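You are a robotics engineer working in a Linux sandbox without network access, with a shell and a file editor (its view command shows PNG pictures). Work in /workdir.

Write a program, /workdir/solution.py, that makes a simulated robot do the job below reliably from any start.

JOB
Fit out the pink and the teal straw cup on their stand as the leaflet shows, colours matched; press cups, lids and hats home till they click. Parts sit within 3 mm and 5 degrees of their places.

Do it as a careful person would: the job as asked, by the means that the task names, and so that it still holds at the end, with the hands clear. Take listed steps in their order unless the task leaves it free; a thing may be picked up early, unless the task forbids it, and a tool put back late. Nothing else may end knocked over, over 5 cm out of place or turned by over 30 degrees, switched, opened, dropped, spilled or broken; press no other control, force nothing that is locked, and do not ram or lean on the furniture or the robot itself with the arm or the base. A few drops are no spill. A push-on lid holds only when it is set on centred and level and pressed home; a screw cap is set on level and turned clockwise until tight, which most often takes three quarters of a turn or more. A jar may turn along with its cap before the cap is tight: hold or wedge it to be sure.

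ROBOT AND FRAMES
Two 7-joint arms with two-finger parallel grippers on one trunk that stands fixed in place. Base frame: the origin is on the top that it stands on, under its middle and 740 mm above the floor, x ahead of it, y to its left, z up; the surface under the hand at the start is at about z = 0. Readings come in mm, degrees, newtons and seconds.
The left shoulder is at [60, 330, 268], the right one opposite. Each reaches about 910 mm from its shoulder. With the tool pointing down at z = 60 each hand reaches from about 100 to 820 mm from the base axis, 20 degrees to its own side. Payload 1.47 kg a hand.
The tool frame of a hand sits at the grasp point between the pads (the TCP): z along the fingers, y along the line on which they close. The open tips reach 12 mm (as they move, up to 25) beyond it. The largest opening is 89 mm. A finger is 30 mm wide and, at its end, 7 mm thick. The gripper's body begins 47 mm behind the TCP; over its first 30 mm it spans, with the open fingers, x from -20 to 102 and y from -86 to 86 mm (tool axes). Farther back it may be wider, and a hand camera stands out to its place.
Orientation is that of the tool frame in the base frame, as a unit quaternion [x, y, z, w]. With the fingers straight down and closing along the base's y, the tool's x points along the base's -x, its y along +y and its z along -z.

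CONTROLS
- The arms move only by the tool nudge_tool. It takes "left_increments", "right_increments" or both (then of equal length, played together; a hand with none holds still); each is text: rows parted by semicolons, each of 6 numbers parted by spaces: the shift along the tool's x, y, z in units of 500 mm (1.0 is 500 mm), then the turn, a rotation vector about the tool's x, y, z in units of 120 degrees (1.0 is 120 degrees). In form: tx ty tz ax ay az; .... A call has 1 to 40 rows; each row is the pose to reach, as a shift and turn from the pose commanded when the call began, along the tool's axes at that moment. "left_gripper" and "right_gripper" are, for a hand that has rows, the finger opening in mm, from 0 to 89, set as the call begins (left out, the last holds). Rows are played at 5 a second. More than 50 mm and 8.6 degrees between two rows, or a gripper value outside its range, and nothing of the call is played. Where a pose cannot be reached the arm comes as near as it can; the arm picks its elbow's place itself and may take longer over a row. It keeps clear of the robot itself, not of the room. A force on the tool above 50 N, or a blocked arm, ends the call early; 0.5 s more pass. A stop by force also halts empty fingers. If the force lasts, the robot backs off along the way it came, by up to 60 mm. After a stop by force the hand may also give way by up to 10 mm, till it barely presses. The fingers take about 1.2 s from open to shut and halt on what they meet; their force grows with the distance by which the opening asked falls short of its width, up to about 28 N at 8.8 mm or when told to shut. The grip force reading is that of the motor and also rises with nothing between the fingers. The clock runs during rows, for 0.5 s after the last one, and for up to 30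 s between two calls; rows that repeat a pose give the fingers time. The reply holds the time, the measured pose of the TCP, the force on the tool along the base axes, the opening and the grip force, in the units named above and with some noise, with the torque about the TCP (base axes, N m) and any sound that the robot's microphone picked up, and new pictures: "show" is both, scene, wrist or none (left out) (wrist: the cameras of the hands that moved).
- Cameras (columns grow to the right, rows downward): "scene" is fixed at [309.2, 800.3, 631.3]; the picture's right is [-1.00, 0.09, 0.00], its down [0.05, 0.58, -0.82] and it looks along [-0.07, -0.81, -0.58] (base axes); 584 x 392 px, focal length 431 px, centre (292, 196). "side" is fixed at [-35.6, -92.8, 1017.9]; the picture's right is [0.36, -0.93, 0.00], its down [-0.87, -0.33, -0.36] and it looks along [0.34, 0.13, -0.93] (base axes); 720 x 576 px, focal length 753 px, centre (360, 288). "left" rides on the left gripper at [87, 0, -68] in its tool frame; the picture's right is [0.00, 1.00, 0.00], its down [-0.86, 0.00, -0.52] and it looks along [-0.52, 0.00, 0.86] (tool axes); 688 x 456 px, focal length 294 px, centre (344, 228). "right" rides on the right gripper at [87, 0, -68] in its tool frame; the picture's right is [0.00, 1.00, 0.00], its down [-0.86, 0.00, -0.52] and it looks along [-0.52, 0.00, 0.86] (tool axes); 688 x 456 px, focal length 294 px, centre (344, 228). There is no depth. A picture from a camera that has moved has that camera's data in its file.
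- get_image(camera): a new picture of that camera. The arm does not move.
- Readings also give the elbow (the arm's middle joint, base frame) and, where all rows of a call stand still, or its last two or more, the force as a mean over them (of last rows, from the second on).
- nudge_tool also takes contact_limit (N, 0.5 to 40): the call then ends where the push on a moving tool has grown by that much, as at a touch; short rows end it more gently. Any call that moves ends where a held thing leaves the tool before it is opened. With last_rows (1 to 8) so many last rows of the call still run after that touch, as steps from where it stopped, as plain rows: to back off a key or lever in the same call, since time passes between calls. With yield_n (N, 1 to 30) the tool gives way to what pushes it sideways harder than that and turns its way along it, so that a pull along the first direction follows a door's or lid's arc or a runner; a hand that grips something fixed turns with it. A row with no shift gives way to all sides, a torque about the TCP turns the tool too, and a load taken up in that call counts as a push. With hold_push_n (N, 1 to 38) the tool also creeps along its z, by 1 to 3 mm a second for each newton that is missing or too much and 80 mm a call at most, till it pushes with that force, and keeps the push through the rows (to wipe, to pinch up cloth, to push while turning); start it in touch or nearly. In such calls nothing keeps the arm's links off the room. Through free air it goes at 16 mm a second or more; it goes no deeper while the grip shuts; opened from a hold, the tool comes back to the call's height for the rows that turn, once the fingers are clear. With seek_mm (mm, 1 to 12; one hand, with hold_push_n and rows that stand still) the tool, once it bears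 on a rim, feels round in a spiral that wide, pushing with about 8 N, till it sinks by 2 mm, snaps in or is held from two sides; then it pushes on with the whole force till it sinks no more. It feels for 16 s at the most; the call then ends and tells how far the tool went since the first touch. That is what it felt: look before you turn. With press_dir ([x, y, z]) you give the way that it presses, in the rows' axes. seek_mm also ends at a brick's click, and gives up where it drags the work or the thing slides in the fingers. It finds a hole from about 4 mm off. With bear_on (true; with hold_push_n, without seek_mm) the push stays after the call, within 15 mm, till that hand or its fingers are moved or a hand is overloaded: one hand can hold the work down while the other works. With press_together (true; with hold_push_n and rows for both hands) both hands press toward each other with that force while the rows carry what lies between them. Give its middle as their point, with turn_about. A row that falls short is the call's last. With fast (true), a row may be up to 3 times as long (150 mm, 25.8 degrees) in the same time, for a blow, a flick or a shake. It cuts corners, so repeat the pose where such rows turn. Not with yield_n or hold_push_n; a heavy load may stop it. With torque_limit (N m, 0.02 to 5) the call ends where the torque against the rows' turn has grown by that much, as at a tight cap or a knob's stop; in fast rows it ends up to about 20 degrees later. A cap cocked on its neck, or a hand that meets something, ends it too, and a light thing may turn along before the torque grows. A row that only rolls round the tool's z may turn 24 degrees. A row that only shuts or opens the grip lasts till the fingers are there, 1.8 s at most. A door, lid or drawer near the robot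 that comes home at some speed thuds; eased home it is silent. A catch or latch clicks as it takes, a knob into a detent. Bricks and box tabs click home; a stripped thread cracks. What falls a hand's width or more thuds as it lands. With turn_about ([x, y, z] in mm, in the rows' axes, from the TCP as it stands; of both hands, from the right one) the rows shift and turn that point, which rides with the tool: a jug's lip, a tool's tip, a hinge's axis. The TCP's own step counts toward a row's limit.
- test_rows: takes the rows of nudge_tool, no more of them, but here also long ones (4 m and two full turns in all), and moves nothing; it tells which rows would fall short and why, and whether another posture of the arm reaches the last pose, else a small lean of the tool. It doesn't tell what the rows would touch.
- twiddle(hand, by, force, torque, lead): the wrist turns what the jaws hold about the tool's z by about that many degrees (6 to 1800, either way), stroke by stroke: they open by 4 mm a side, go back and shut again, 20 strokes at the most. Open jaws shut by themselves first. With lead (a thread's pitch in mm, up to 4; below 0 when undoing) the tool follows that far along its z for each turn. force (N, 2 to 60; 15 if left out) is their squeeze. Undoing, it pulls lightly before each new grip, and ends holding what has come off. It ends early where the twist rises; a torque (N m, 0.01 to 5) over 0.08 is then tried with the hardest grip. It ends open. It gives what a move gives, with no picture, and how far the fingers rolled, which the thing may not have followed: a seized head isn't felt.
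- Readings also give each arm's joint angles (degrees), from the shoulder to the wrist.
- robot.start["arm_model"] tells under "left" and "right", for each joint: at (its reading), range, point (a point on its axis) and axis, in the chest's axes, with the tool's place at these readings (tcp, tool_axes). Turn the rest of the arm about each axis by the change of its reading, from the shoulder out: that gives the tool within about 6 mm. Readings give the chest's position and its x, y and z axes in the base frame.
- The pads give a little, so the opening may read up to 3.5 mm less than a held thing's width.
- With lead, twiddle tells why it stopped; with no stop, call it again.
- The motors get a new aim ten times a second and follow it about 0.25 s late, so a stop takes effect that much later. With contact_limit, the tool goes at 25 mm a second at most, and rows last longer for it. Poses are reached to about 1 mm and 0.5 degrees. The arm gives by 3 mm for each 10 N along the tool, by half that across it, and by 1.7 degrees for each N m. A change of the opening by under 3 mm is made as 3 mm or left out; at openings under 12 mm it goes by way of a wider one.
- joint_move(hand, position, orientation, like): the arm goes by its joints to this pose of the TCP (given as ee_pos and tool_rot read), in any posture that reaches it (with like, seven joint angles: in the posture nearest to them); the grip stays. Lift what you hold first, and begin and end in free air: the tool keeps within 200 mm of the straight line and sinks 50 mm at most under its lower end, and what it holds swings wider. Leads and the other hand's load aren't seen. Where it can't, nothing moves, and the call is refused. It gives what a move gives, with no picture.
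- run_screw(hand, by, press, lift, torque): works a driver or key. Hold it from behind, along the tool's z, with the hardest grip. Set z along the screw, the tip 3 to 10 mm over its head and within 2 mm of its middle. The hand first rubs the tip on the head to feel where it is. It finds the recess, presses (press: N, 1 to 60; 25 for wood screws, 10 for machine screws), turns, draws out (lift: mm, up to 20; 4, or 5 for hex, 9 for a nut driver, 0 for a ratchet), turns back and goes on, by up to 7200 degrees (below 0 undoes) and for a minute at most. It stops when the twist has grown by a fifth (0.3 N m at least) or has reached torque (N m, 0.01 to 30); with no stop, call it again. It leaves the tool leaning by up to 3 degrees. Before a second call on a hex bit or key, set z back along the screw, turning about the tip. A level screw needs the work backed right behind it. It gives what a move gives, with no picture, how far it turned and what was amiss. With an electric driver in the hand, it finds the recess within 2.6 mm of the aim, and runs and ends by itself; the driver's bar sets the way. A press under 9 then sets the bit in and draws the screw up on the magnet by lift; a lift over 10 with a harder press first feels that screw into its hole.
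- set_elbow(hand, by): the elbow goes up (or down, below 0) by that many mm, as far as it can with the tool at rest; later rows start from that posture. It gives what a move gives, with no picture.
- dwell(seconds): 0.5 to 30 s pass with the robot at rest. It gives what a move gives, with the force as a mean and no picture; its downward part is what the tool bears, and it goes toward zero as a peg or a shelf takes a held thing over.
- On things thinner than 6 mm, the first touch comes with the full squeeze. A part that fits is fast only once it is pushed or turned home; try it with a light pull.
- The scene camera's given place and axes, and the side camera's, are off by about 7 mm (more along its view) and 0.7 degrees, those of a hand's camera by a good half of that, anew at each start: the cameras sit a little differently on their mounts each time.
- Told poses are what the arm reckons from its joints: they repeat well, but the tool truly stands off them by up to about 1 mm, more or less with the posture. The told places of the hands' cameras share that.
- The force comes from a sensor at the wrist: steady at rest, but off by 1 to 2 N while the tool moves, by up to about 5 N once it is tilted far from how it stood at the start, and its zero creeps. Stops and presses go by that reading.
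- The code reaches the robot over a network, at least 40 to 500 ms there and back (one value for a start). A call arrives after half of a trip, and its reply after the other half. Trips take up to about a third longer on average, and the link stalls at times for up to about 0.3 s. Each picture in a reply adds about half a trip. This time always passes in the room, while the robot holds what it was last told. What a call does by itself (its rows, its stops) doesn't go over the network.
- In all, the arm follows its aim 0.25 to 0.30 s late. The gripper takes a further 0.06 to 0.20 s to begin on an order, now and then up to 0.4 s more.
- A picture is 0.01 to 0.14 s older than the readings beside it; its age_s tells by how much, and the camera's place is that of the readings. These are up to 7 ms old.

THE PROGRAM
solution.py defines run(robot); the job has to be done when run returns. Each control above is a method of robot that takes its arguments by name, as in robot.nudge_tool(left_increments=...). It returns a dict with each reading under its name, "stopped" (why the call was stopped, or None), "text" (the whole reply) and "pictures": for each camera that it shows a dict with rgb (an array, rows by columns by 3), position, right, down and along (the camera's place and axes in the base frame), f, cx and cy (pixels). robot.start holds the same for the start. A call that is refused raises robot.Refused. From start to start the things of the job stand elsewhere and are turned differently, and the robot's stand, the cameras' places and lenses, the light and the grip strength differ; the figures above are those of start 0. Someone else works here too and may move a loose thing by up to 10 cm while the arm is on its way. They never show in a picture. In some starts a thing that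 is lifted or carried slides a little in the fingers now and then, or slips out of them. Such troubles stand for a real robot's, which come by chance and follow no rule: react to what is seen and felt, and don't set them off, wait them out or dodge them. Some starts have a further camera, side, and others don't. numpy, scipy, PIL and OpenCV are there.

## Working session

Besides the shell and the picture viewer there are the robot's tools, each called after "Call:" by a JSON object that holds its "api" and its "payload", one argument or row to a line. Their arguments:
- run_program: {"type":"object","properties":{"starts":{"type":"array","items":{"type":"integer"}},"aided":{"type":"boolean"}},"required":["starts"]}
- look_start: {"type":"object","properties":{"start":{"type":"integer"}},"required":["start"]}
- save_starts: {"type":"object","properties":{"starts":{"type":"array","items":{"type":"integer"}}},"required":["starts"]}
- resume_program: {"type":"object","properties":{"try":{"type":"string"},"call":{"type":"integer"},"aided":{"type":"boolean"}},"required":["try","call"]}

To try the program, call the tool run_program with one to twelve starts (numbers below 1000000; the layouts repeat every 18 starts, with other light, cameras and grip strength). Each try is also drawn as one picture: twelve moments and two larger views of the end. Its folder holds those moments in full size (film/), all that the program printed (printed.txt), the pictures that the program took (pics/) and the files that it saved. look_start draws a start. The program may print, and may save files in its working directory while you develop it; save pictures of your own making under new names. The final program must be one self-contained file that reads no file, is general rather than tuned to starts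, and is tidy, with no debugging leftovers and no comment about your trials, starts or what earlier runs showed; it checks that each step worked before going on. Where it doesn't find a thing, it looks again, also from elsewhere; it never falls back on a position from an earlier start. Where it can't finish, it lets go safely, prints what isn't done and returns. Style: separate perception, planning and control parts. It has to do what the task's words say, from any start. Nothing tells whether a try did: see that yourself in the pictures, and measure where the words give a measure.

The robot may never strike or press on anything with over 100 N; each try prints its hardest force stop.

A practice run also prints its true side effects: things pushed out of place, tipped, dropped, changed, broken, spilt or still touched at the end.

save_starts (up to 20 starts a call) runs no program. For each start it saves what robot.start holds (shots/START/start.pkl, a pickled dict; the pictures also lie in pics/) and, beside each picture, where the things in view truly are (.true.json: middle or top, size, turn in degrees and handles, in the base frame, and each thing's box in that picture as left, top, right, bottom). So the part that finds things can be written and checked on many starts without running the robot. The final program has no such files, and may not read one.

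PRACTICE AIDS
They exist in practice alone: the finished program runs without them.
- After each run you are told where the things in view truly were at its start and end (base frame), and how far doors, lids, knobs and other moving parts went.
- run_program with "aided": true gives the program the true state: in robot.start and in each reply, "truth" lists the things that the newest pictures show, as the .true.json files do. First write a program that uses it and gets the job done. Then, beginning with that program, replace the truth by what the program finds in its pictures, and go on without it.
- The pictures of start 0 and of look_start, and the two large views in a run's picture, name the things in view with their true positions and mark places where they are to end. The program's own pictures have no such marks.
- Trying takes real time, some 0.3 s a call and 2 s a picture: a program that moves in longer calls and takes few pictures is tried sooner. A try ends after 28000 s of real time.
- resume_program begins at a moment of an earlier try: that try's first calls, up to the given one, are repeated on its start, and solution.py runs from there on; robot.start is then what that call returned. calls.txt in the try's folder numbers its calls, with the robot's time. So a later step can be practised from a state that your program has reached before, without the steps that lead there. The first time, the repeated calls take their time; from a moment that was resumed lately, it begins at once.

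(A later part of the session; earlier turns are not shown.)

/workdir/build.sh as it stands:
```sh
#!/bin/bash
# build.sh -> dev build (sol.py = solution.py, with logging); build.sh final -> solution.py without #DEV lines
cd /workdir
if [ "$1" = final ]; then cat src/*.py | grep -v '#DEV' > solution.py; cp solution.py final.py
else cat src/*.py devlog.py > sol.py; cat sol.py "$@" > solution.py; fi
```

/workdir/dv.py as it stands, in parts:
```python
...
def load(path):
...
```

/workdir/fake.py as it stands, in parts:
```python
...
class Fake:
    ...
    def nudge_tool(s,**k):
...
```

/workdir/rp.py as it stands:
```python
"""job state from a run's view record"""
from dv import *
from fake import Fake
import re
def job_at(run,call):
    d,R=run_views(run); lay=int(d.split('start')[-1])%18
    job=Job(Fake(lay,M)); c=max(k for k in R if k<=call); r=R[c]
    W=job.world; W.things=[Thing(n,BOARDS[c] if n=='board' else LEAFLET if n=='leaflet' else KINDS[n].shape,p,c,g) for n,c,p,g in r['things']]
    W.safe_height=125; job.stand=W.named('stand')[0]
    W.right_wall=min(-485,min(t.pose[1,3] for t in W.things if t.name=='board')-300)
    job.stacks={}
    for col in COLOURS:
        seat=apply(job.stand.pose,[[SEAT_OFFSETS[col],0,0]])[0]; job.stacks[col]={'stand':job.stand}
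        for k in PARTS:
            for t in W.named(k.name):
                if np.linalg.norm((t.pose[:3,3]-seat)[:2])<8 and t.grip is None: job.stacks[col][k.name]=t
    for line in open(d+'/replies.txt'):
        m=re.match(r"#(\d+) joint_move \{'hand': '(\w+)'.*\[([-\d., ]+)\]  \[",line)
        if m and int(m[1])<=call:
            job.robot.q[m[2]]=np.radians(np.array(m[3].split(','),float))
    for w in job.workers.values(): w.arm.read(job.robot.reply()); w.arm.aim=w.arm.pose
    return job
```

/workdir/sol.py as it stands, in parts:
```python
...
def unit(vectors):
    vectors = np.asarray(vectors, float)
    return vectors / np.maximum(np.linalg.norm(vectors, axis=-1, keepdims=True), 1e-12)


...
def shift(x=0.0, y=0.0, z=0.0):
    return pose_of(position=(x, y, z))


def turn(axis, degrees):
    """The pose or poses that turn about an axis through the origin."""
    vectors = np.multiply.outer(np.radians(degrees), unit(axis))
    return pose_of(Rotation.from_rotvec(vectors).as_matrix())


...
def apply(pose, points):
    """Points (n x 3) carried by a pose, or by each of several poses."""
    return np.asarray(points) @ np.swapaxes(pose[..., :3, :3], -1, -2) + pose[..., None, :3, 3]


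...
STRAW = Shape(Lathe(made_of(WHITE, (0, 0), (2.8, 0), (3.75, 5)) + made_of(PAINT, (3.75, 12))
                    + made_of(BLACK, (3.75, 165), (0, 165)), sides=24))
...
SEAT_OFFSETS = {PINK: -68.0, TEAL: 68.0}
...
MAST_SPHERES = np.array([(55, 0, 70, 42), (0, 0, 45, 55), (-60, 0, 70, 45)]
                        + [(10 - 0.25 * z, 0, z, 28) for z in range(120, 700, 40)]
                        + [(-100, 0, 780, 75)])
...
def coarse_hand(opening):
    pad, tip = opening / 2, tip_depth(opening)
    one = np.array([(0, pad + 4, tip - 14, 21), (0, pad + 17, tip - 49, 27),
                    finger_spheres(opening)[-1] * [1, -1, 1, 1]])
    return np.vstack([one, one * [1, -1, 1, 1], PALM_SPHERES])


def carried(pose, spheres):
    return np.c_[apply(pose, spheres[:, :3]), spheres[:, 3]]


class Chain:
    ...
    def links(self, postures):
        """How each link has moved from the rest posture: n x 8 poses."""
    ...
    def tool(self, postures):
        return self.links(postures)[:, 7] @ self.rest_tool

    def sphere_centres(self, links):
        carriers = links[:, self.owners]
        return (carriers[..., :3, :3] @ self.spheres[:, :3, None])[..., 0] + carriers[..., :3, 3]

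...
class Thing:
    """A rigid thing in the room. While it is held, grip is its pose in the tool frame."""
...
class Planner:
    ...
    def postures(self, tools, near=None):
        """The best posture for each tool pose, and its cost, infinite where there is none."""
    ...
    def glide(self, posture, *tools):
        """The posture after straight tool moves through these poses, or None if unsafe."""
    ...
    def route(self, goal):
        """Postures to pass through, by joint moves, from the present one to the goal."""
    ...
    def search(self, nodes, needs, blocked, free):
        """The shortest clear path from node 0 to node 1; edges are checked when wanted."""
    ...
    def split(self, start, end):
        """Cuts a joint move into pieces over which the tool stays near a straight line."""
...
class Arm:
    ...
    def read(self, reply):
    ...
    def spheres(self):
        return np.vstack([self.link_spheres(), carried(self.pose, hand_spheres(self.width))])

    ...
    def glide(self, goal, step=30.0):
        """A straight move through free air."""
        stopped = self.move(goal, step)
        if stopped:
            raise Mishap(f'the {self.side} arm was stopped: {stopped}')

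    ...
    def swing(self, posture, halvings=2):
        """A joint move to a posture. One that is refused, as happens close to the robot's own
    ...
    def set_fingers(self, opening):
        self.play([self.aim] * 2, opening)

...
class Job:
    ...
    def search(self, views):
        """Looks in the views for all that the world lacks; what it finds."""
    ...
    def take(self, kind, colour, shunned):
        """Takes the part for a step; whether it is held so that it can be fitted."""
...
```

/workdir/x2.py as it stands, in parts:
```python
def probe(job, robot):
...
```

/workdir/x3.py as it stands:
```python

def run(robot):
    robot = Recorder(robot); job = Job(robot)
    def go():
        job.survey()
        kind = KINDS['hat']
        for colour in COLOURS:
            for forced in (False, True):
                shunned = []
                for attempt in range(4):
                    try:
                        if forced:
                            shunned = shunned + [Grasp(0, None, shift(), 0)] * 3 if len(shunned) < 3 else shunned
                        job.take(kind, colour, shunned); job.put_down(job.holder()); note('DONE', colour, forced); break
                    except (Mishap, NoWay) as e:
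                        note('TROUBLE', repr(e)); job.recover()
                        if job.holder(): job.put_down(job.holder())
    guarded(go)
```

Call:
{"api": "run_program", "payload": {
  "starts": [128,133,141],
  "aided": true
}}

```text
start 128: the program ran to its end; ended at 26 s after 25 calls; force stops 0; side effects: none; picture: runs/019_start128/film.png
truly, at the start (base frame, mm): white cup stand middle [345.0, -40.0, 13.0], turned -93.0 degrees; pink cup boot middle [224.0, -189.0, 20.0], turned 157.0 degrees; pink handle ring middle [413.0, -270.0, 40.0], turned -90.0 degrees; pink straw middle [418.0, -410.0, 91.0], turned -90.0 degrees; snowflake charm middle [238.0, -320.0, 21.0], turned -90.0 degrees; teal cup boot middle [207.0, 170.0, 21.0], turned -96.0 degrees; teal handle ring middle [379.0, 177.0, 40.0], turned -96.0 degrees; teal straw middle [398.0, 316.0, 91.0], turned -96.0 degrees; snowflake charm middle [210.0, 245.0, 21.0], turned -96.0 degrees; pink glitter cup middle [297.0, -391.0, 35.0], turned 136.0 degrees; pink cup lid middle [323.0, -290.0, 17.0], turned -90.0 degrees; pink straw hat middle [175.0, -371.0, 7.0], turned -65.0 degrees; teal glitter cup middle [239.0, 326.0, 35.0], turned 108.0 degrees; teal cup lid middle [291.0, 206.0, 17.0], turned -96.0 degrees; teal straw hat middle [257.0, 152.0, 15.0], turned 174.0 degrees; leaflet middle [590.0, -176.0, 133.0], turned -83.0 degrees
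truly, at the end (base frame, mm): white cup stand middle [345.0, -40.0, 13.0], turned -93.0 degrees; pink cup boot middle [224.0, -189.0, 20.0], turned 157.0 degrees; pink handle ring middle [413.0, -270.0, 40.0], turned -90.0 degrees; pink straw middle [418.0, -410.0, 91.0], turned -90.0 degrees; snowflake charm middle [238.0, -320.0, 21.0], turned -90.0 degrees; teal cup boot middle [207.0, 170.0, 21.0], turned -96.0 degrees; teal handle ring middle [379.0, 177.0, 40.0], turned -96.0 degrees; teal straw middle [398.0, 316.0, 91.0], turned -96.0 degrees; snowflake charm middle [210.0, 245.0, 21.0], turned -96.0 degrees; pink glitter cup middle [297.0, -391.0, 35.0], turned 136.0 degrees; pink cup lid middle [323.0, -290.0, 17.0], turned -90.0 degrees; pink straw hat middle [175.0, -371.0, 7.0], turned -65.0 degrees; teal glitter cup middle [239.0, 326.0, 35.0], turned 108.0 degrees; teal cup lid middle [291.0, 206.0, 17.0], turned -96.0 degrees; teal straw hat middle [257.0, 152.0, 15.0], turned 174.0 degrees; pink parts board middle [328.0, -320.0, 32.0], turned -90.0 degrees
EXC KeyError('straw')

start 133: the program ran to its end; ended at 31 s after 25 calls; force stops 0; side effects: none; picture: runs/019_start133/film.png
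truly, at the start (base frame, mm): white cup stand middle [231.0, 37.0, 13.0], turned -161.0 degrees; pink cup boot middle [183.0, -136.0, 21.0], turned 11.0 degrees; pink handle ring middle [376.0, -170.0, 40.0], turned -89.0 degrees; pink straw middle [383.0, -310.0, 91.0], turned -89.0 degrees; snowflake charm middle [202.0, -222.0, 21.0], turned -89.0 degrees; teal cup boot middle [193.0, 255.0, 21.0], turned -90.0 degrees; teal handle ring middle [363.0, 280.0, 40.0], turned -90.0 degrees; teal straw middle [368.0, 420.0, 91.0], turned -90.0 degrees; snowflake charm middle [188.0, 330.0, 21.0], turned -90.0 degrees; pink glitter cup middle [297.0, -296.0, 66.0], turned -89.0 degrees; pink cup lid middle [286.0, -191.0, 17.0], turned -89.0 degrees; pink straw hat middle [242.0, -274.0, 16.0], turned 91.0 degrees; teal glitter cup middle [279.0, 378.0, 35.0], turned -54.0 degrees; teal cup lid middle [273.0, 300.0, 17.0], turned -90.0 degrees; teal straw hat middle [144.0, 406.0, 7.0], turned 138.0 degrees; leaflet middle [553.0, -3.0, 133.0], turned -88.0 degrees
truly, at the end (base frame, mm): white cup stand middle [231.0, 37.0, 13.0], turned -161.0 degrees; pink cup boot middle [183.0, -136.0, 21.0], turned 11.0 degrees; pink handle ring middle [376.0, -170.0, 40.0], turned -89.0 degrees; pink straw middle [383.0, -310.0, 91.0], turned -89.0 degrees; snowflake charm middle [202.0, -222.0, 21.0], turned -89.0 degrees; teal cup boot middle [193.0, 255.0, 21.0], turned -90.0 degrees; teal handle ring middle [363.0, 280.0, 40.0], turned -90.0 degrees; teal straw middle [368.0, 420.0, 91.0], turned -90.0 degrees; snowflake charm middle [188.0, 330.0, 21.0], turned -90.0 degrees; pink glitter cup middle [297.0, -296.0, 66.0], turned -89.0 degrees; pink cup lid middle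 [286.0, -191.0, 17.0], turned -89.0 degrees; pink straw hat middle [242.0, -274.0, 16.0], turned 91.0 degrees; teal glitter cup middle [279.0, 378.0, 35.0], turned -54.0 degrees; teal cup lid middle [273.0, 300.0, 17.0], turned -90.0 degrees; teal straw hat middle [144.0, 406.0, 7.0], turned 138.0 degrees; leaflet middle [553.0, -3.0, 133.0], turned -88.0 degrees
EXC KeyError('straw')

start 141: the program ran to its end; ended at 37 s after 26 calls; force stops 0; side effects: none; picture: runs/019_start141/film.png
truly, at the start (base frame, mm): white cup stand middle [336.0, 60.0, 13.0], turned -177.0 degrees; pink cup boot middle [231.0, -74.0, 21.0], turned -12.0 degrees; pink handle ring middle [413.0, -120.0, 40.0], turned -90.0 degrees; pink straw middle [418.0, -260.0, 91.0], turned -90.0 degrees; snowflake charm middle [238.0, -170.0, 21.0], turned -90.0 degrees; teal cup boot middle [231.0, 279.0, 21.0], turned -53.0 degrees; teal handle ring middle [419.0, 328.0, 40.0], turned -91.0 degrees; teal straw middle [426.0, 467.0, 91.0], turned -91.0 degrees; snowflake charm middle [245.0, 380.0, 21.0], turned -91.0 degrees; pink glitter cup middle [360.0, -234.0, 35.0], turned 68.0 degrees; pink cup lid middle [315.0, -96.0, 17.0], turned 82.0 degrees; pink straw hat middle [315.0, -34.0, 7.0], turned 134.0 degrees; teal glitter cup middle [364.0, 457.0, 35.0], turned 160.0 degrees; teal cup lid middle [329.0, 349.0, 17.0], turned -91.0 degrees; teal straw hat middle [219.0, 431.0, 15.0], turned 160.0 degrees; leaflet middle [589.0, 148.0, 133.0], turned -89.0 degrees
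truly, at the end (base frame, mm): white cup stand middle [336.0, 60.0, 13.0], turned -177.0 degrees; pink cup boot middle [231.0, -74.0, 21.0], turned -12.0 degrees; pink handle ring middle [413.0, -120.0, 40.0], turned -90.0 degrees; pink straw middle [418.0, -260.0, 91.0], turned -90.0 degrees; snowflake charm middle [238.0, -170.0, 21.0], turned -90.0 degrees; teal cup boot middle [231.0, 279.0, 21.0], turned -53.0 degrees; teal handle ring middle [419.0, 328.0, 40.0], turned -91.0 degrees; teal straw middle [426.0, 467.0, 91.0], turned -91.0 degrees; snowflake charm middle [245.0, 380.0, 21.0], turned -91.0 degrees; pink glitter cup middle [360.0, -234.0, 35.0], turned 68.0 degrees; pink cup lid middle [315.0, -96.0, 17.0], turned 82.0 degrees; pink straw hat middle [315.0, -34.0, 7.0], turned 134.0 degrees; teal glitter cup middle [364.0, 457.0, 35.0], turned 160.0 degrees; teal cup lid middle [329.0, 349.0, 17.0], turned -91.0 degrees; teal straw hat middle [219.0, 431.0, 15.0], turned 160.0 degrees; leaflet middle [589.0, 148.0, 133.0], turned -89.0 degrees
EXC KeyError('straw')
```

```bash
cd /workdir; python - <<'EOF'
s=open('x3.py').read()
s=s.replace("            for forced in","            job.stacks[colour]['straw'] = Thing('straw', STRAW, job.stand.pose @ shift(SEAT_OFFSETS[colour], 0, 30.5), colour)\n            for forced in")
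s=s.replace("job.take(kind, colour, shunned); job.put_down","job.take(kind, colour, shunned); job.put_down")
open('x3.py','w').write(s)
EOF
./build.sh x3.py
```

```text
(no output)
```

Call:
{"api": "run_program", "payload": {
  "starts": [128,133,141],
  "aided": true
}}

```text
start 128: the program ran to its end; ended at 461 s after 202 calls; force stops 0; side effects: none; picture: runs/020_start128/film.png
truly, at the start (base frame, mm): white cup stand middle [345.0, -40.0, 13.0], turned -93.0 degrees; pink cup boot middle [224.0, -189.0, 20.0], turned 157.0 degrees; pink handle ring middle [413.0, -270.0, 40.0], turned -90.0 degrees; pink straw middle [418.0, -410.0, 91.0], turned -90.0 degrees; snowflake charm middle [238.0, -320.0, 21.0], turned -90.0 degrees; teal cup boot middle [207.0, 170.0, 21.0], turned -96.0 degrees; teal handle ring middle [379.0, 177.0, 40.0], turned -96.0 degrees; teal straw middle [398.0, 316.0, 91.0], turned -96.0 degrees; snowflake charm middle [210.0, 245.0, 21.0], turned -96.0 degrees; pink glitter cup middle [297.0, -391.0, 35.0], turned 136.0 degrees; pink cup lid middle [323.0, -290.0, 17.0], turned -90.0 degrees; pink straw hat middle [175.0, -371.0, 7.0], turned -65.0 degrees; teal glitter cup middle [239.0, 326.0, 35.0], turned 108.0 degrees; teal cup lid middle [291.0, 206.0, 17.0], turned -96.0 degrees; teal straw hat middle [257.0, 152.0, 15.0], turned 174.0 degrees; leaflet middle [590.0, -176.0, 133.0], turned -83.0 degrees
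truly, at the end (base frame, mm): white cup stand middle [345.0, -40.0, 13.0], turned -93.0 degrees; pink cup boot middle [224.0, -189.0, 20.0], turned 157.0 degrees; pink handle ring middle [413.0, -270.0, 40.0], turned -90.0 degrees; pink straw middle [418.0, -410.0, 91.0], turned -90.0 degrees; snowflake charm middle [238.0, -320.0, 21.0], turned -90.0 degrees; teal cup boot middle [207.0, 170.0, 21.0], turned -96.0 degrees; teal handle ring middle [379.0, 177.0, 40.0], turned -96.0 degrees; teal straw middle [398.0, 316.0, 91.0], turned -96.0 degrees; snowflake charm middle [210.0, 245.0, 21.0], turned -96.0 degrees; pink glitter cup middle [297.0, -391.0, 35.0], turned 136.0 degrees; pink cup lid middle [323.0, -290.0, 17.0], turned -90.0 degrees; pink straw hat middle [224.0, -97.0, 7.0], turned -6.0 degrees; teal glitter cup middle [239.0, 326.0, 35.0], turned 108.0 degrees; teal cup lid middle [291.0, 206.0, 17.0], turned -96.0 degrees; teal straw hat middle [341.0, 275.0, 15.0], turned 176.0 degrees; teal parts board middle [299.0, 236.0, 32.0], turned -96.0 degrees

start 133: the program ran to its end; ended at 295 s after 141 calls; force stops 0; side effects: none; picture: runs/020_start133/film.png
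truly, at the start (base frame, mm): white cup stand middle [231.0, 37.0, 13.0], turned -161.0 degrees; pink cup boot middle [183.0, -136.0, 21.0], turned 11.0 degrees; pink handle ring middle [376.0, -170.0, 40.0], turned -89.0 degrees; pink straw middle [383.0, -310.0, 91.0], turned -89.0 degrees; snowflake charm middle [202.0, -222.0, 21.0], turned -89.0 degrees; teal cup boot middle [193.0, 255.0, 21.0], turned -90.0 degrees; teal handle ring middle [363.0, 280.0, 40.0], turned -90.0 degrees; teal straw middle [368.0, 420.0, 91.0], turned -90.0 degrees; snowflake charm middle [188.0, 330.0, 21.0], turned -90.0 degrees; pink glitter cup middle [297.0, -296.0, 66.0], turned -89.0 degrees; pink cup lid middle [286.0, -191.0, 17.0], turned -89.0 degrees; pink straw hat middle [242.0, -274.0, 16.0], turned 91.0 degrees; teal glitter cup middle [279.0, 378.0, 35.0], turned -54.0 degrees; teal cup lid middle [273.0, 300.0, 17.0], turned -90.0 degrees; teal straw hat middle [144.0, 406.0, 7.0], turned 138.0 degrees; leaflet middle [553.0, -3.0, 133.0], turned -88.0 degrees
truly, at the end (base frame, mm): white cup stand middle [231.0, 37.0, 13.0], turned -161.0 degrees; pink cup boot middle [183.0, -136.0, 21.0], turned 11.0 degrees; pink handle ring middle [376.0, -170.0, 40.0], turned -89.0 degrees; pink straw middle [383.0, -310.0, 91.0], turned -89.0 degrees; snowflake charm middle [202.0, -222.0, 21.0], turned -89.0 degrees; teal cup boot middle [193.0, 255.0, 21.0], turned -90.0 degrees; teal handle ring middle [363.0, 280.0, 40.0], turned -90.0 degrees; teal straw middle [368.0, 420.0, 91.0], turned -90.0 degrees; snowflake charm middle [188.0, 330.0, 21.0], turned -90.0 degrees; pink glitter cup middle [298.0, -296.0, 66.0], turned -89.0 degrees; pink cup lid middle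 [286.0, -191.0, 17.0], turned -89.0 degrees; pink straw hat middle [341.0, -411.0, 7.0], turned 85.0 degrees; teal glitter cup middle [279.0, 378.0, 35.0], turned -54.0 degrees; teal cup lid middle [273.0, 300.0, 17.0], turned -90.0 degrees; teal straw hat middle [392.0, -27.0, 7.0], turned 110.0 degrees; leaflet middle [553.0, -3.0, 133.0], turned -88.0 degrees

start 141: the program ran to its end; ended at 289 s after 116 calls; force stops 0; side effects: sc hat teal is still touched; picture: runs/020_start141/film.png
truly, at the start (base frame, mm): white cup stand middle [336.0, 60.0, 13.0], turned -177.0 degrees; pink cup boot middle [231.0, -74.0, 21.0], turned -12.0 degrees; pink handle ring middle [413.0, -120.0, 40.0], turned -90.0 degrees; pink straw middle [418.0, -260.0, 91.0], turned -90.0 degrees; snowflake charm middle [238.0, -170.0, 21.0], turned -90.0 degrees; teal cup boot middle [231.0, 279.0, 21.0], turned -53.0 degrees; teal handle ring middle [419.0, 328.0, 40.0], turned -91.0 degrees; teal straw middle [426.0, 467.0, 91.0], turned -91.0 degrees; snowflake charm middle [245.0, 380.0, 21.0], turned -91.0 degrees; pink glitter cup middle [360.0, -234.0, 35.0], turned 68.0 degrees; pink cup lid middle [315.0, -96.0, 17.0], turned 82.0 degrees; pink straw hat middle [315.0, -34.0, 7.0], turned 134.0 degrees; teal glitter cup middle [364.0, 457.0, 35.0], turned 160.0 degrees; teal cup lid middle [329.0, 349.0, 17.0], turned -91.0 degrees; teal straw hat middle [219.0, 431.0, 15.0], turned 160.0 degrees; leaflet middle [589.0, 148.0, 133.0], turned -89.0 degrees
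truly, at the end (base frame, mm): white cup stand middle [336.0, 60.0, 13.0], turned -177.0 degrees; pink cup boot middle [231.0, -74.0, 21.0], turned -12.0 degrees; pink handle ring middle [413.0, -120.0, 40.0], turned -90.0 degrees; pink straw middle [418.0, -260.0, 91.0], turned -90.0 degrees; snowflake charm middle [238.0, -170.0, 21.0], turned -90.0 degrees; teal cup boot middle [231.0, 279.0, 21.0], turned -53.0 degrees; teal handle ring middle [419.0, 328.0, 40.0], turned -91.0 degrees; teal straw middle [426.0, 467.0, 91.0], turned -91.0 degrees; snowflake charm middle [245.0, 380.0, 21.0], turned -91.0 degrees; pink glitter cup middle [360.0, -234.0, 35.0], turned 68.0 degrees; pink cup lid middle [315.0, -96.0, 17.0], turned 82.0 degrees; pink straw hat middle [337.0, -361.0, 7.0], turned -21.0 degrees; teal glitter cup middle [364.0, 457.0, 35.0], turned 160.0 degrees; teal cup lid middle [329.0, 349.0, 17.0], turned -91.0 degrees; teal straw hat middle [338.0, 191.0, 158.0], turned 54.0 degrees; teal parts board middle [335.0, 379.0, 32.0], turned -91.0 degrees
EXC NoWay('the right arm finds no clear route')
```

```bash
cd /workdir; for s in 128 133 141; do d=runs/020_start$s; echo == $s; grep -E 'TROUBLE|GRASP|REFUSED|no way|DONE|END|held|Error' $d/dev.txt | cut -c1-190; done
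```

```text
== 128
#26 === GRASP <hatp [174.6, -373.0, 6.6] t112.6 h-117>  cost 11.5 w19 open31 lean 53/60 grip [-5.3, -0.0, 24.5] cpu 55
#43 TROUBLE Mishap('the fingers shut to 10 mm on the hat')
#43 === GRASP <hatp [175.6, -370.0, 7.1] t107.1 h-118>  cost 14.3 w19 open31 lean 47/60 grip [-8.3, -0.0, 24.5] cpu 60
#57 TROUBLE Mishap('the fingers shut to 10 mm on the hat')
#57 === GRASP <hatp [175.6, -369.9, 6.8] t105.6 h-118>  cost 18.2 w19 open31 lean 46/60 grip [-8.3, -0.0, 23.5] cpu 65
#71 TROUBLE Mishap('the fingers shut to 10 mm on the hat')
#71 === GRASP <hatp [175.7, -370.1, 6.6] t106.2 h-118> REGRASP cost 11.9 w20.201428622760773 open38 lean 15/92 grip [0.3, 1.1, 21.6] cpu 106
#87 TROUBLE Mishap('the fingers shut to 10 mm on the hat')
#87 === GRASP <hatp [175.2, -372.6, 6.8] t106.8 h-118> REGRASP cost 10.6 w18.93202010096644 open31 lean 45/62 grip [-8.3, -0.1, 23.4] cpu 149
#103 TROUBLE Mishap('the fingers shut to 9 mm on the hat')
#103 === GRASP <hatp [175.6, -370.1, 6.3] t107.0 h-118> REGRASP cost 12.1 w20.205384394253258 open38 lean 15/93 grip [0.4, 1.1, 21.4] cpu 185
#119 TROUBLE Mishap('the fingers shut to 10 mm on the hat')
#119 === GRASP <hatp [175.0, -372.6, 6.7] t106.5 h-118> REGRASP cost 11.7 w20.233106224668802 open38 lean 15/92 grip [-0.4, -1.1, 21.5] cpu 223
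#134 TROUBLE Mishap('the fingers shut to 10 mm on the hat')
#134 === GRASP <hatp [175.5, -371.2, 7.2] t105.6 h-118> REGRASP cost 12.7 w29.331802986026844 open47 lean 30/112 grip [13.3, 11.1, 14.4] cpu 272
#152 held [0.51, -0.28, 0.83, -0.25, 1.14, 1.17] [0.72/117] true [174.0, -372.0, 157.0] t107 y-84.0
#157 DONE 6 True
#159 === GRASP <hatt [257.0, 151.6, 15.0] t106.5 h-59>  cost 10.3 w19 open37 lean 1/105 grip [-8.0, -0.0, 18.7] cpu 278
#175 held [-0.53, 0.56, 0.92, 0.37, 0.28, 0.17] [0.61/82] true [256.0, 152.0, 159.0] t106 y179.0
#180 DONE 7 False
#180 === GRASP <hatt [339.8, 275.6, 15.4] t106.2 h-60> REGRASP cost 3.0 w18.876565116726738 open37 lean 8/114 grip [10.8, -0.0, 19.7] cpu 283
#197 held [-0.21, 0.35, 0.68, -0.4, -0.24, 0.04] [0.57/78] true [339.0, 274.0, 159.0] t106 y177.0
#202 DONE 7 True
#202 END cpu 285
== 133
#26 === GRASP <hatp [241.5, -275.4, 15.1] t112.0 h-86>  cost 9.8 w19 open31 lean 52/60 grip [-5.3, -0.0, 24.5] cpu 54
#46 held [0.06, 3.92, -2.58, 2.45, 0.1, 0.05] [0.70/84] true [242.0, -271.0, 158.0] t106 y145.0
#50 REFUSED joint_move right [541.0, -17.0, 291.0] [29.0, -4.0, 6.0, 129.0, 70.0, 14.0, 68.0] from [23.7, -4.2, 25.9, 135.4, 116.5, -35.6, 23.6] it found no way there; nothing
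#59 DONE 6 False
#59 === GRASP <hatp [341.3, -409.1, 4.3] t106.1 h-150> REGRASP cost 5.5 w18.876607247197285 open37 lean 22/84 grip [7.9, -0.0, 23.3] cpu 71
#77 held [0.38, 0.26, 1.11, 1.21, -1.81, 0.27] [0.52/90] true [340.0, -409.0, 160.0] t106 y89.0
#82 DONE 6 True
#84 === GRASP <hatt [143.5, 407.4, 7.2] t105.9 h-94>  cost 15.6 w19 open31 lean 48/60 grip [-8.3, -0.0, 25.5] cpu 79
#104 held [1.2, -0.07, -4.37, 3.56, -0.3, -0.06] [0.44/93] true [144.0, 406.0, 159.0] t105 y140.0
#107 REFUSED joint_move left [572.0, 601.0, 308.0] [-35.0, -4.0, 3.0, 130.0, -54.0, 5.0, -62.0] from [-41.7, 0.2, -23.9, 137.8, -153.7, -85.2, 3.9] it found no way there; nothing
#109 REFUSED joint_move left [572.0, 601.0, 308.0] [-35.0, -4.0, 3.0, 130.0, -54.0, 5.0, -62.0] from [-32.6, -2.2, -16.2, 133.8, -104.0, -39.9, -28.6] it found no way there; nothing
#118 DONE 7 False
#120 === GRASP <hatt [390.7, 140.7, 2.4] t106.0 h-120> REGRASP cost 4.3 w18.87656642397667 open37 lean 0/106 grip [-3.0, -0.0, 22.1] cpu 93
#136 held [-1.18, -0.58, 2.97, -5.43, 3.54, 0.21] [0.53/74] true [389.0, 141.0, 163.0] t106 y101.0
#141 DONE 7 True
#141 END cpu 97
== 141
#27 === GRASP <hatp [315.3, -33.5, 7.5] t107.0 h7>  cost 10.7 w19 open37 lean 35/75 grip [-8.0, -0.0, 24.8] cpu 54
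#43 held [-0.44, 0.29, -0.56, -0.24, 0.36, 0.7] [0.52/98] true [315.0, -33.0, 157.0] t105 y131.0
#49 DONE 6 False
#49 === GRASP <hatp [339.9, -358.6, 7.3] t106.0 h-90> REGRASP cost 4.8 w18.876562704718197 open37 lean 15/91 grip [-4.9, -0.0, 20.9] cpu 91
#66 held [-0.12, 1.1, -0.83, -0.37, -0.15, -0.5] [0.49/93] true [340.0, -359.0, 158.0] t106 y41.0
#72 DONE 6 True
#74 === GRASP <hatt [218.3, 431.8, 15.2] t105.8 h-72>  cost 6.8 w19 open37 lean 46/60 grip [8.3, 0.0, 22.5] cpu 100
#90 held [-0.42, 1.94, 1.15, 0.96, 0.47, 0.44] [0.47/93] true [219.0, 431.0, 158.0] t106 y166.0
#95 DONE 7 False
#97 === GRASP <hatt [340.8, 190.7, 7.7] t106.0 h-180> REGRASP cost 4.9 w18.876599481401286 open37 lean 8/114 grip [-10.8, 0.0, 19.7] cpu 151
#113 held [5.15, 0.12, 10.03, 0.03, 17.75, 0.04] [0.45/74] true [338.0, 191.0, 158.0] t105 y54.0
#113 TROUBLE NoWay('the right arm finds no clear route')
#116 held [5.18, -0.0, 7.38, -0.06, 7.57, -0.05] [0.53/52] true [338.0, 191.0, 158.0] t105 y54.0
    job.take(kind, colour, shunned); job.put_down(job.holder()); note('DONE', colour, forced); break
#116 END cpu 159
```

```bash
cd /workdir; sed -n '27,44p;78,87p' runs/020_start128/replies.txt | grep -v -E 'get_image|dwell' | cut -c1-420
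```

```text
#27 nudge_tool {'right_increments': '2 rows to [0.0, 0.0, 0.0, 0.0, 0.0, 0.0]', 'right_gripper': 31.0} 64.9 [402.0, -327.7, 275.1] [-0.1, -0.7, -0.1] [0.09, -0.02, -0.04] 30.8 0.0  []
#28 joint_move {'hand': 'right'} 67.7 [542.2, -211.1, 250.7] [-0.3, 0.5, -0.3] [-0.01, -0.05, -0.07] 30.8 0.1 [10.4, -14.5, 6.2, 144.0, 63.3, 11.7, -48.8]  []
#29 joint_move {'hand': 'right'} 69.5 [466.5, -339.6, 199.1] [0.3, 0.8, 0.6] [-0.04, 0.07, -0.1] 30.8 0.0 [3.6, -5.3, 23.8, 143.6, 111.4, -36.1, -30.5]  []
#30 joint_move {'hand': 'right'} 71.2 [192.3, -337.9, 225.9] [-0.2, -0.5, -0.3] [0.03, -0.01, -0.04] 30.8 0.1 [-4.1, 4.1, 43.2, 143.1, 158.8, -85.0, -11.0]  []
#31 joint_move {'hand': 'right'} 72.2 [192.5, -338.1, 176.2] [-0.5, -0.1, -0.1] [0.0, -0.04, 0.03] 30.8 0.0 [-1.1, 14.9, 42.3, 144.5, 155.5, -78.9, -0.9]  []
#34 nudge_tool {'right_increments': '4 rows to [-93.9, 0.0, 71.7, -0.0, -0.0, -0.0]'} 75.1 [192.1, -338.7, 58.1] [-0.3, -0.4, 0.0] [0.04, -0.03, 0.0] 30.8 0.1  []
#37 nudge_tool {'right_increments': '1 rows to [4.0, 0.1, 4.2, -0.7, -5.5, 0.8]'} 77.2 [189.5, -343.4, 58.9] [-0.1, -0.6, 0.1] [0.08, -0.01, -0.04] 30.8 0.1  []
#38 nudge_tool {'right_increments': '8 rows to [0.0, 0.0, 40.0, 0.0, 0.0, 0.0]', 'contact_limit': 5.0} 78.8 [182.7, -355.6, 45.3] [-0.2, -0.1, 0.0] [0.01, -0.03, 0.0] 30.8 0.0  []
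#40 nudge_tool {'right_increments': '2 rows to [0.0, 0.0, 0.0, 0.0, 0.0, 0.0]', 'right_gripper': 9.0} 81.2 [182.8, -355.5, 45.3] [-0.3, 0.1, 0.0] [0.0, -0.03, 0.01] 10.0 0.1  []
#42 nudge_tool {'right_increments': '2 rows to [0.0, 0.0, 0.0, 0.0, 0.0, 0.0]', 'right_gripper': 31.0} 83.7 [182.8, -355.5, 45.2] [-0.3, 0.1, 0.1] [0.0, -0.03, 0.02] 30.8 0.0  []
#43 nudge_tool {'right_increments': '5 rows to [0.0, 0.0, -45.0, 0.0, 0.0, 0.0]'} 85.3 [197.8, -326.2, 76.5] [-0.2, -0.3, -0.1] [0.02, -0.02, -0.01] 30.8 0.0  []
#44 nudge_tool {'right_increments': '4 rows to [84.3, -0.4, -78.2, 0.0, -0.0, 0.0]'} 91.2 [198.3, -326.4, 191.5] [-0.2, -0.1, 0.1] [0.01, -0.03, 0.0] 30.8 0.0  []
#78 nudge_tool {'right_increments': '4 rows to [26.4, 0.0, 98.5, -0.0, -0.0, 0.0]'} 165.3 [180.0, -369.1, 74.5] [0.4, 0.3, -0.1] [-0.04, 0.07, 0.0] 38.4 0.0  []
#81 nudge_tool {'right_increments': '1 rows to [-1.5, 1.1, 5.2, -0.4, -0.5, -0.4]'} 167.3 [178.8, -371.9, 70.5] [-0.2, 0.4, -0.1] [-0.05, -0.02, 0.02] 38.4 0.0  []
#82 nudge_tool {'right_increments': '9 rows to [-0.0, 0.0, 40.0, -0.0, -0.0, -0.0]', 'contact_limit': 5.0} 168.7 [177.2, -374.6, 57.7] [0.1, 0.3, -0.3] [-0.06, 0.01, 0.02] 38.4 0.1  []
#84 nudge_tool {'right_increments': '2 rows to [0.0, 0.0, 0.0, 0.0, 0.0, 0.0]', 'right_gripper': 10.201428622760773} 171.4 [177.2, -374.6, 57.7] [0.3, 0.4, -0.2] [-0.06, 0.04, 0.01] 10.4 0.1  []
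#86 nudge_tool {'right_increments': '2 rows to [0.0, 0.0, 0.0, 0.0, 0.0, 0.0]', 'right_gripper': 38.20142862276077} 174.0 [177.2, -374.6, 57.7] [0.2, 0.3, -0.1] [-0.05, 0.02, 0.01] 38.4 0.1  []
#87 nudge_tool {'right_increments': '5 rows to [0.0, -0.0, -45.0, 0.0, -0.0, -0.0]'} 175.6 [185.4, -364.9, 100.9] [0.0, 0.3, -0.1] [-0.06, 0.0, 0.0] 38.4 0.0  []
```

```bash
cd /workdir; cat > solution.py <<'EOF'
def run(robot):
    rows=';'.join(f'0 0 {k*0.01} 0 0 0' for k in range(1,9))
    def show(r): print([l for l in r['text'].split('\n') if not l.startswith(('left','chest','truth','head','time'))], r.get('stopped'))
    show(robot.test_rows(right_increments=rows))
    show(robot.nudge_tool(right_increments=rows,contact_limit=5))
    rows=';'.join(f'0 0 {k*0.01} 0 0 0' for k in range(1,5))
    show(robot.test_rows(right_increments=rows))
    show(robot.nudge_tool(right_increments=rows))
EOF
sed -n '36,39p' runs/020_start128/calls.txt
```

```text
36 76.2 s get_image
37 77.2 s nudge_tool
38 78.8 s nudge_tool
39 79.8 s dwell
```

Call:
{"api": "resume_program", "payload": {
  "try": "020_start128",
  "call": 37,
  "aided": true
}}

```text
start 128: the program ran to its end; ended at 80 s after 4 calls; force stops 0; side effects: none; picture: runs/021_start128/film.png
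truly, at the start (base frame, mm): white cup stand middle [345.0, -40.0, 13.0], turned -93.0 degrees; pink cup boot middle [224.0, -189.0, 20.0], turned 157.0 degrees; pink handle ring middle [413.0, -270.0, 40.0], turned -90.0 degrees; pink straw middle [418.0, -410.0, 91.0], turned -90.0 degrees; snowflake charm middle [238.0, -320.0, 21.0], turned -90.0 degrees; teal cup boot middle [207.0, 170.0, 21.0], turned -96.0 degrees; teal handle ring middle [379.0, 177.0, 40.0], turned -96.0 degrees; teal straw middle [398.0, 316.0, 91.0], turned -96.0 degrees; snowflake charm middle [210.0, 245.0, 21.0], turned -96.0 degrees; pink glitter cup middle [297.0, -391.0, 35.0], turned 136.0 degrees; pink cup lid middle [323.0, -290.0, 17.0], turned -90.0 degrees; pink straw hat middle [175.0, -371.0, 7.0], turned -65.0 degrees; teal glitter cup middle [239.0, 326.0, 35.0], turned 108.0 degrees; teal cup lid middle [291.0, 206.0, 17.0], turned -96.0 degrees; teal straw hat middle [257.0, 152.0, 15.0], turned 174.0 degrees; leaflet middle [590.0, -176.0, 133.0], turned -83.0 degrees
truly, at the end (base frame, mm): white cup stand middle [345.0, -40.0, 13.0], turned -93.0 degrees; pink cup boot middle [224.0, -189.0, 20.0], turned 157.0 degrees; pink handle ring middle [413.0, -270.0, 40.0], turned -90.0 degrees; pink straw middle [418.0, -410.0, 91.0], turned -90.0 degrees; snowflake charm middle [238.0, -320.0, 21.0], turned -90.0 degrees; teal cup boot middle [207.0, 170.0, 21.0], turned -96.0 degrees; teal handle ring middle [379.0, 177.0, 40.0], turned -96.0 degrees; teal straw middle [398.0, 316.0, 91.0], turned -96.0 degrees; snowflake charm middle [210.0, 245.0, 21.0], turned -96.0 degrees; pink glitter cup middle [297.0, -391.0, 35.0], turned 136.0 degrees; pink cup lid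 middle [323.0, -290.0, 17.0], turned -90.0 degrees; pink straw hat middle [175.0, -371.0, 7.0], turned -65.0 degrees; teal glitter cup middle [239.0, 326.0, 35.0], turned 108.0 degrees; teal cup lid middle [291.0, 206.0, 17.0], turned -96.0 degrees; teal straw hat middle [257.0, 152.0, 15.0], turned 174.0 degrees; pink parts board middle [328.0, -320.0, 32.0], turned -90.0 degrees
["right hand would fall short: row 5, 6, 7, 8 (row 5: the arm would meet the robot's body; short by 6.0 mm and 0.0 degrees; no clear posture reaches the last pose from here; it does with the tool turned by [-6.0, 11.0, -8.0] degrees about the base axes)"] None
['right_ee_pos: [182.9, -355.8, 45.7]', 'right_tool_rot: [-0.471, 0.786, -0.208, -0.341]', 'right_contact_force: [-0.1, -0.1, 0.1]', 'right_ft_torque: [0.02, -0.02, -0.01]', 'right_gripper_width: 30.8', 'right_grasp_force: 0.0', 'right_joint angles: [6.3, 34.8, 33.5, 148.3, 141.2, -58.6, 18.6]', 'right_elbow: [258.9, -278.9, 483.9]', "right hand out of reach, approached as far as the arm can: row 5 (row 5: the arm would meet the robot's body; short by 6.0 mm and 0.0 degrees)", "right joints allow a turn about the tool's z of: [20.0, 0.0]"] None
["right hand would fall short: row 1, 2, 3, 4 (row 1: the arm would meet the robot's body; short by 5.0 mm and 0.0 degrees; no clear posture reaches the last pose from here; it does with the tool turned by [-6.0, 11.0, -8.0] degrees about the base axes)"] None
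['right_ee_pos: [183.0, -355.7, 45.8]', 'right_tool_rot: [-0.471, 0.786, -0.208, -0.341]', 'right_contact_force: [-0.1, -0.1, 0.2]', 'right_ft_torque: [0.03, -0.02, -0.01]', 'right_gripper_width: 30.8', 'right_grasp_force: 0.0', 'right_joint angles: [6.3, 34.8, 33.5, 148.3, 141.2, -58.6, 18.6]', 'right_elbow: [258.9, -278.9, 483.9]', "right hand out of reach, approached as far as the arm can: row 1 (row 1: the arm would meet the robot's body; short by 5.0 mm and 0.0 degrees)", "right joints allow a turn about the tool's z of: [20.0, 0.0]"] None
```

```bash
cd /workdir; ls runs/021_start128/film | head -20; cat > t.py <<'EOF'
from rp import *
job=job_at('020_start128',37)
def pairs(w,q,opening):
    ch=w.arm.chain; links=ch.links(np.radians(q)); c=ch.sphere_centres(links)[0]; h=coarse_hand(opening)
    C=np.vstack([c,apply(links[0,7]@ch.rest_tool,h[:,:3])]); R=np.r_[ch.spheres[:,3],h[:,3]]; O=np.r_[ch.owners,[7]*len(h)]
    D=np.linalg.norm(C[:,None]-C,axis=-1)-R-R[:,None]
    out=[(round(D[np.ix_(O==a,O==b)].min()),a,b) for a in range(8) for b in range(a+3,8)]
    print(ch.tool(np.radians(q))[0][:3,3].round(),sorted(out)[:6], (np.linalg.norm(C[O>=3,None]-MAST_SPHERES[:,:3],axis=-1)-R[O>=3,None]-MAST_SPHERES[:,3]).min().round())
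pairs(job.right,[6.3, 34.8, 33.5, 148.3, 141.2, -58.6, 18.6],31)
pairs(job.left,[ -58.,38,-30,144,-147,-57,-39.],31)
EOF
./build.sh; python t.py
```

```text
00_0s.png
01_5s.png
02_11s.png
03_11s.png
04_16s.png
05_23s.png
06_58s.png
07_65s.png
08_71s.png
09_71s.png
10_77s.png
11_80s.png
[ 183. -356.   46.] [(25, 0, 7), (87, 1, 7), (104, 2, 5), (115, 1, 5), (125, 0, 6), (125, 2, 6)] 137.0
[137. 411.  32.] [(17, 0, 7), (75, 1, 7), (118, 2, 7), (122, 2, 5), (127, 0, 3), (135, 0, 6)] 346.0
```

View /workdir/runs/021_start128/film/11_80s.png

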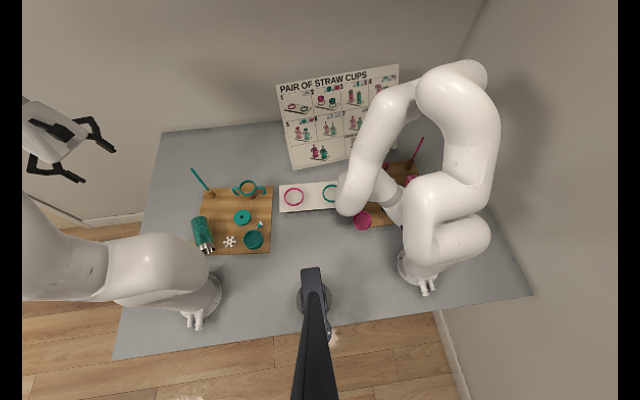

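```bash
cd /workdir; cat > x4.py <<'EOF'

def run(robot):
    job = Job(robot); w = job.right; a = w.arm; rng = np.random.default_rng(1); out = []
    job.world.safe_height = 0
    for opening in (31, 89):
        a.set_fingers(opening)
        for k in range(14):
            for _ in range(200):
                az = rng.uniform(-20, 70); lean = rng.uniform(0, 65); side = rng.uniform(-60, 60); roll = rng.uniform(-180, 180)
                frame = shift(60, -330) @ turn(Z, az)
                R = turn(Z, side) @ turn(Y, lean) @ turn(Z, -side) @ turn(Y, 180) @ turn(Z, roll)
                T = frame @ shift(300, 0, 300) @ R
                q, c = w.planner.postures(np.array([T, frame @ shift(150, 0, 60) @ R]))
                if np.isfinite(c).all():
                    q0 = w.planner.glide(q[1], frame @ shift(260, 0, 60) @ R, T)
                    if q0 is not None: break
            try:
                for p in w.planner.route(q0): a.swing(p)
            except Exception as e: continue
            for z in (25, 50, 90, 140, 200):
              for dr in (-25, 0, 25):
                poses = [frame @ shift(r, 0, z) @ R @ turn(Z, dr) for r in [260, *np.arange(230, 74, -4)][:40]]
                t = robot.test_rows(**a.rows(poses))['text']
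                out.append((opening, np.array(poses), t))
            pickle.dump(out, open('probe.pkl', 'wb'))
EOF
./build.sh x4.py
```

```text
(no output)
```

Call:
{"api": "run_program", "payload": {
  "starts": [128],
  "aided": true
}}

```text
start 128: the program ran to its end; ended at 119 s after 461 calls; force stops 0; side effects: none; picture: runs/022_start128/film.png
truly, at the start (base frame, mm): white cup stand middle [345.0, -40.0, 13.0], turned -93.0 degrees; pink cup boot middle [224.0, -189.0, 20.0], turned 157.0 degrees; pink handle ring middle [413.0, -270.0, 40.0], turned -90.0 degrees; pink straw middle [418.0, -410.0, 91.0], turned -90.0 degrees; snowflake charm middle [238.0, -320.0, 21.0], turned -90.0 degrees; teal cup boot middle [207.0, 170.0, 21.0], turned -96.0 degrees; teal handle ring middle [379.0, 177.0, 40.0], turned -96.0 degrees; teal straw middle [398.0, 316.0, 91.0], turned -96.0 degrees; snowflake charm middle [210.0, 245.0, 21.0], turned -96.0 degrees; pink glitter cup middle [297.0, -391.0, 35.0], turned 136.0 degrees; pink cup lid middle [323.0, -290.0, 17.0], turned -90.0 degrees; pink straw hat middle [175.0, -371.0, 7.0], turned -65.0 degrees; teal glitter cup middle [239.0, 326.0, 35.0], turned 108.0 degrees; teal cup lid middle [291.0, 206.0, 17.0], turned -96.0 degrees; teal straw hat middle [257.0, 152.0, 15.0], turned 174.0 degrees; leaflet middle [590.0, -176.0, 133.0], turned -83.0 degrees
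truly, at the end (base frame, mm): white cup stand middle [345.0, -40.0, 13.0], turned -93.0 degrees; pink cup boot middle [224.0, -189.0, 20.0], turned 157.0 degrees; pink handle ring middle [413.0, -270.0, 40.0], turned -90.0 degrees; pink straw middle [418.0, -410.0, 91.0], turned -90.0 degrees; snowflake charm middle [238.0, -320.0, 21.0], turned -90.0 degrees; teal cup boot middle [207.0, 170.0, 21.0], turned -96.0 degrees; teal handle ring middle [379.0, 177.0, 40.0], turned -96.0 degrees; teal straw middle [398.0, 316.0, 91.0], turned -96.0 degrees; snowflake charm middle [210.0, 245.0, 21.0], turned -96.0 degrees; pink glitter cup middle [297.0, -391.0, 35.0], turned 136.0 degrees; pink cup lid middle [323.0, -290.0, 17.0], turned -90.0 degrees; pink straw hat middle [175.0, -371.0, 7.0], turned -65.0 degrees; teal glitter cup middle [239.0, 326.0, 35.0], turned 108.0 degrees; teal cup lid middle [291.0, 206.0, 17.0], turned -96.0 degrees; teal straw hat middle [257.0, 152.0, 15.0], turned 174.0 degrees; pink parts board middle [328.0, -320.0, 32.0], turned -90.0 degrees
```

```bash
cd /workdir; cat > t.py <<'EOF'
from rp import *
import re,collections
out=pickle.load(open('runs/022_start128/probe.pkl','rb'))
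print(len(out),collections.Counter(re.sub(r'[-\d., ]+',' ',t.split(';')[0])[:110] for o,p,t in out).most_common(6))
S=[]
for o,p,t in out:
    m=re.search(r"\(row (\d+): the arm would meet the robot's body; short by ([\d.]+) mm and ([\d.]+)",t)
    if m and int(m[1])>2 and float(m[3])<1:
        k=int(m[1])-1; T=p[k].copy(); d=unit(p[k-1][:3,3]-p[k][:3,3]); T[:3,3]+=d*float(m[2])
        S.append((o,T))
print(len(S)); pickle.dump(S,open('bound.pkl','wb'))
rows=[]
for o,T in S:
    h=carried(T,coarse_hand(o)); g=np.hypot(h[:,0]-60,h[:,1]+330)-h[:,3]; k=g.argmin()
    rows.append((o,T[2,3],k,g[k],h[k,2]))
rows=np.array(rows)
for o in (31,89):
  for k in np.unique(rows[:,2]):
    r=rows[(rows[:,0]==o)&(rows[:,2]==k)]
    if len(r): print(o,k,coarse_hand(o)[int(k)].round(),len(r),[(z,np.percentile(r[r[:,1].round()==z,3],[0,50,100]).round().astype(int).tolist()) for z in (25,50,90,140,200) if (r[:,1].round()==z).any()])
EOF
python t.py
```

```text
420 [("right hand would fall short: row (row : the arm would meet the robot's body", 408), ('every row is in reach', 8), ('right hand would fall short: row (row : joint at its end ( is at the shoulder)', 4)]
408
31 0.0 [ 0. 20. 11. 21.] 55 [(25, [60, 79, 82]), (50, [80, 82, 85]), (90, [71, 80, 83]), (140, [62, 70, 74]), (200, [56, 61, 65])]
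31 1.0 [  0.  32. -24.  27.] 52 [(25, [69, 74, 84]), (50, [63, 71, 80]), (90, [61, 70, 80]), (140, [55, 62, 68]), (200, [56, 62, 67])]
31 3.0 [  0. -20.  11.  21.] 50 [(25, [64, 74, 79]), (50, [72, 79, 84]), (90, [71, 76, 84]), (140, [61, 67, 73]), (200, [52, 58, 66])]
31 4.0 [  0. -32. -24.  27.] 10 [(25, [76, 78, 80]), (50, [69, 72, 75]), (90, [69, 74, 79]), (140, [60, 62, 64]), (200, [62, 62, 62])]
31 14.0 [ -44.    0. -102.   27.] 19 [(25, [63, 68, 75]), (50, [61, 63, 73]), (90, [59, 63, 72]), (140, [49, 54, 60]), (200, [52, 55, 64])]
31 17.0 [ 90.   0. -82.  23.] 23 [(25, [67, 73, 95]), (50, [66, 81, 85]), (90, [59, 60, 79]), (140, [58, 68, 108]), (200, [42, 59, 74])]
89 0.0 [ 0. 48. -2. 21.] 53 [(25, [66, 77, 84]), (50, [77, 82, 84]), (90, [65, 76, 84]), (140, [63, 69, 74]), (200, [51, 60, 68])]
89 1.0 [  0.  62. -37.  27.] 35 [(25, [60, 70, 72]), (50, [59, 72, 75]), (90, [52, 59, 72]), (140, [52, 59, 64]), (200, [52, 53, 58])]
89 3.0 [  0. -48.  -2.  21.] 50 [(25, [67, 80, 85]), (50, [67, 81, 84]), (90, [60, 73, 83]), (140, [55, 66, 77]), (200, [51, 57, 60])]
89 4.0 [  0. -62. -37.  27.] 24 [(25, [68, 73, 80]), (50, [69, 72, 80]), (90, [52, 59, 69]), (140, [54, 59, 69]), (200, [55, 57, 64])]
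89 14.0 [ -44.    0. -102.   27.] 27 [(25, [62, 68, 80]), (50, [62, 66, 68]), (90, [56, 64, 66]), (140, [51, 52, 53]), (200, [51, 55, 63])]
89 17.0 [ 90.   0. -82.  23.] 10 [(25, [59, 63, 68]), (50, [59, 63, 68]), (90, [60, 62, 63]), (140, [54, 55, 56]), (200, [54, 57, 59])]
```

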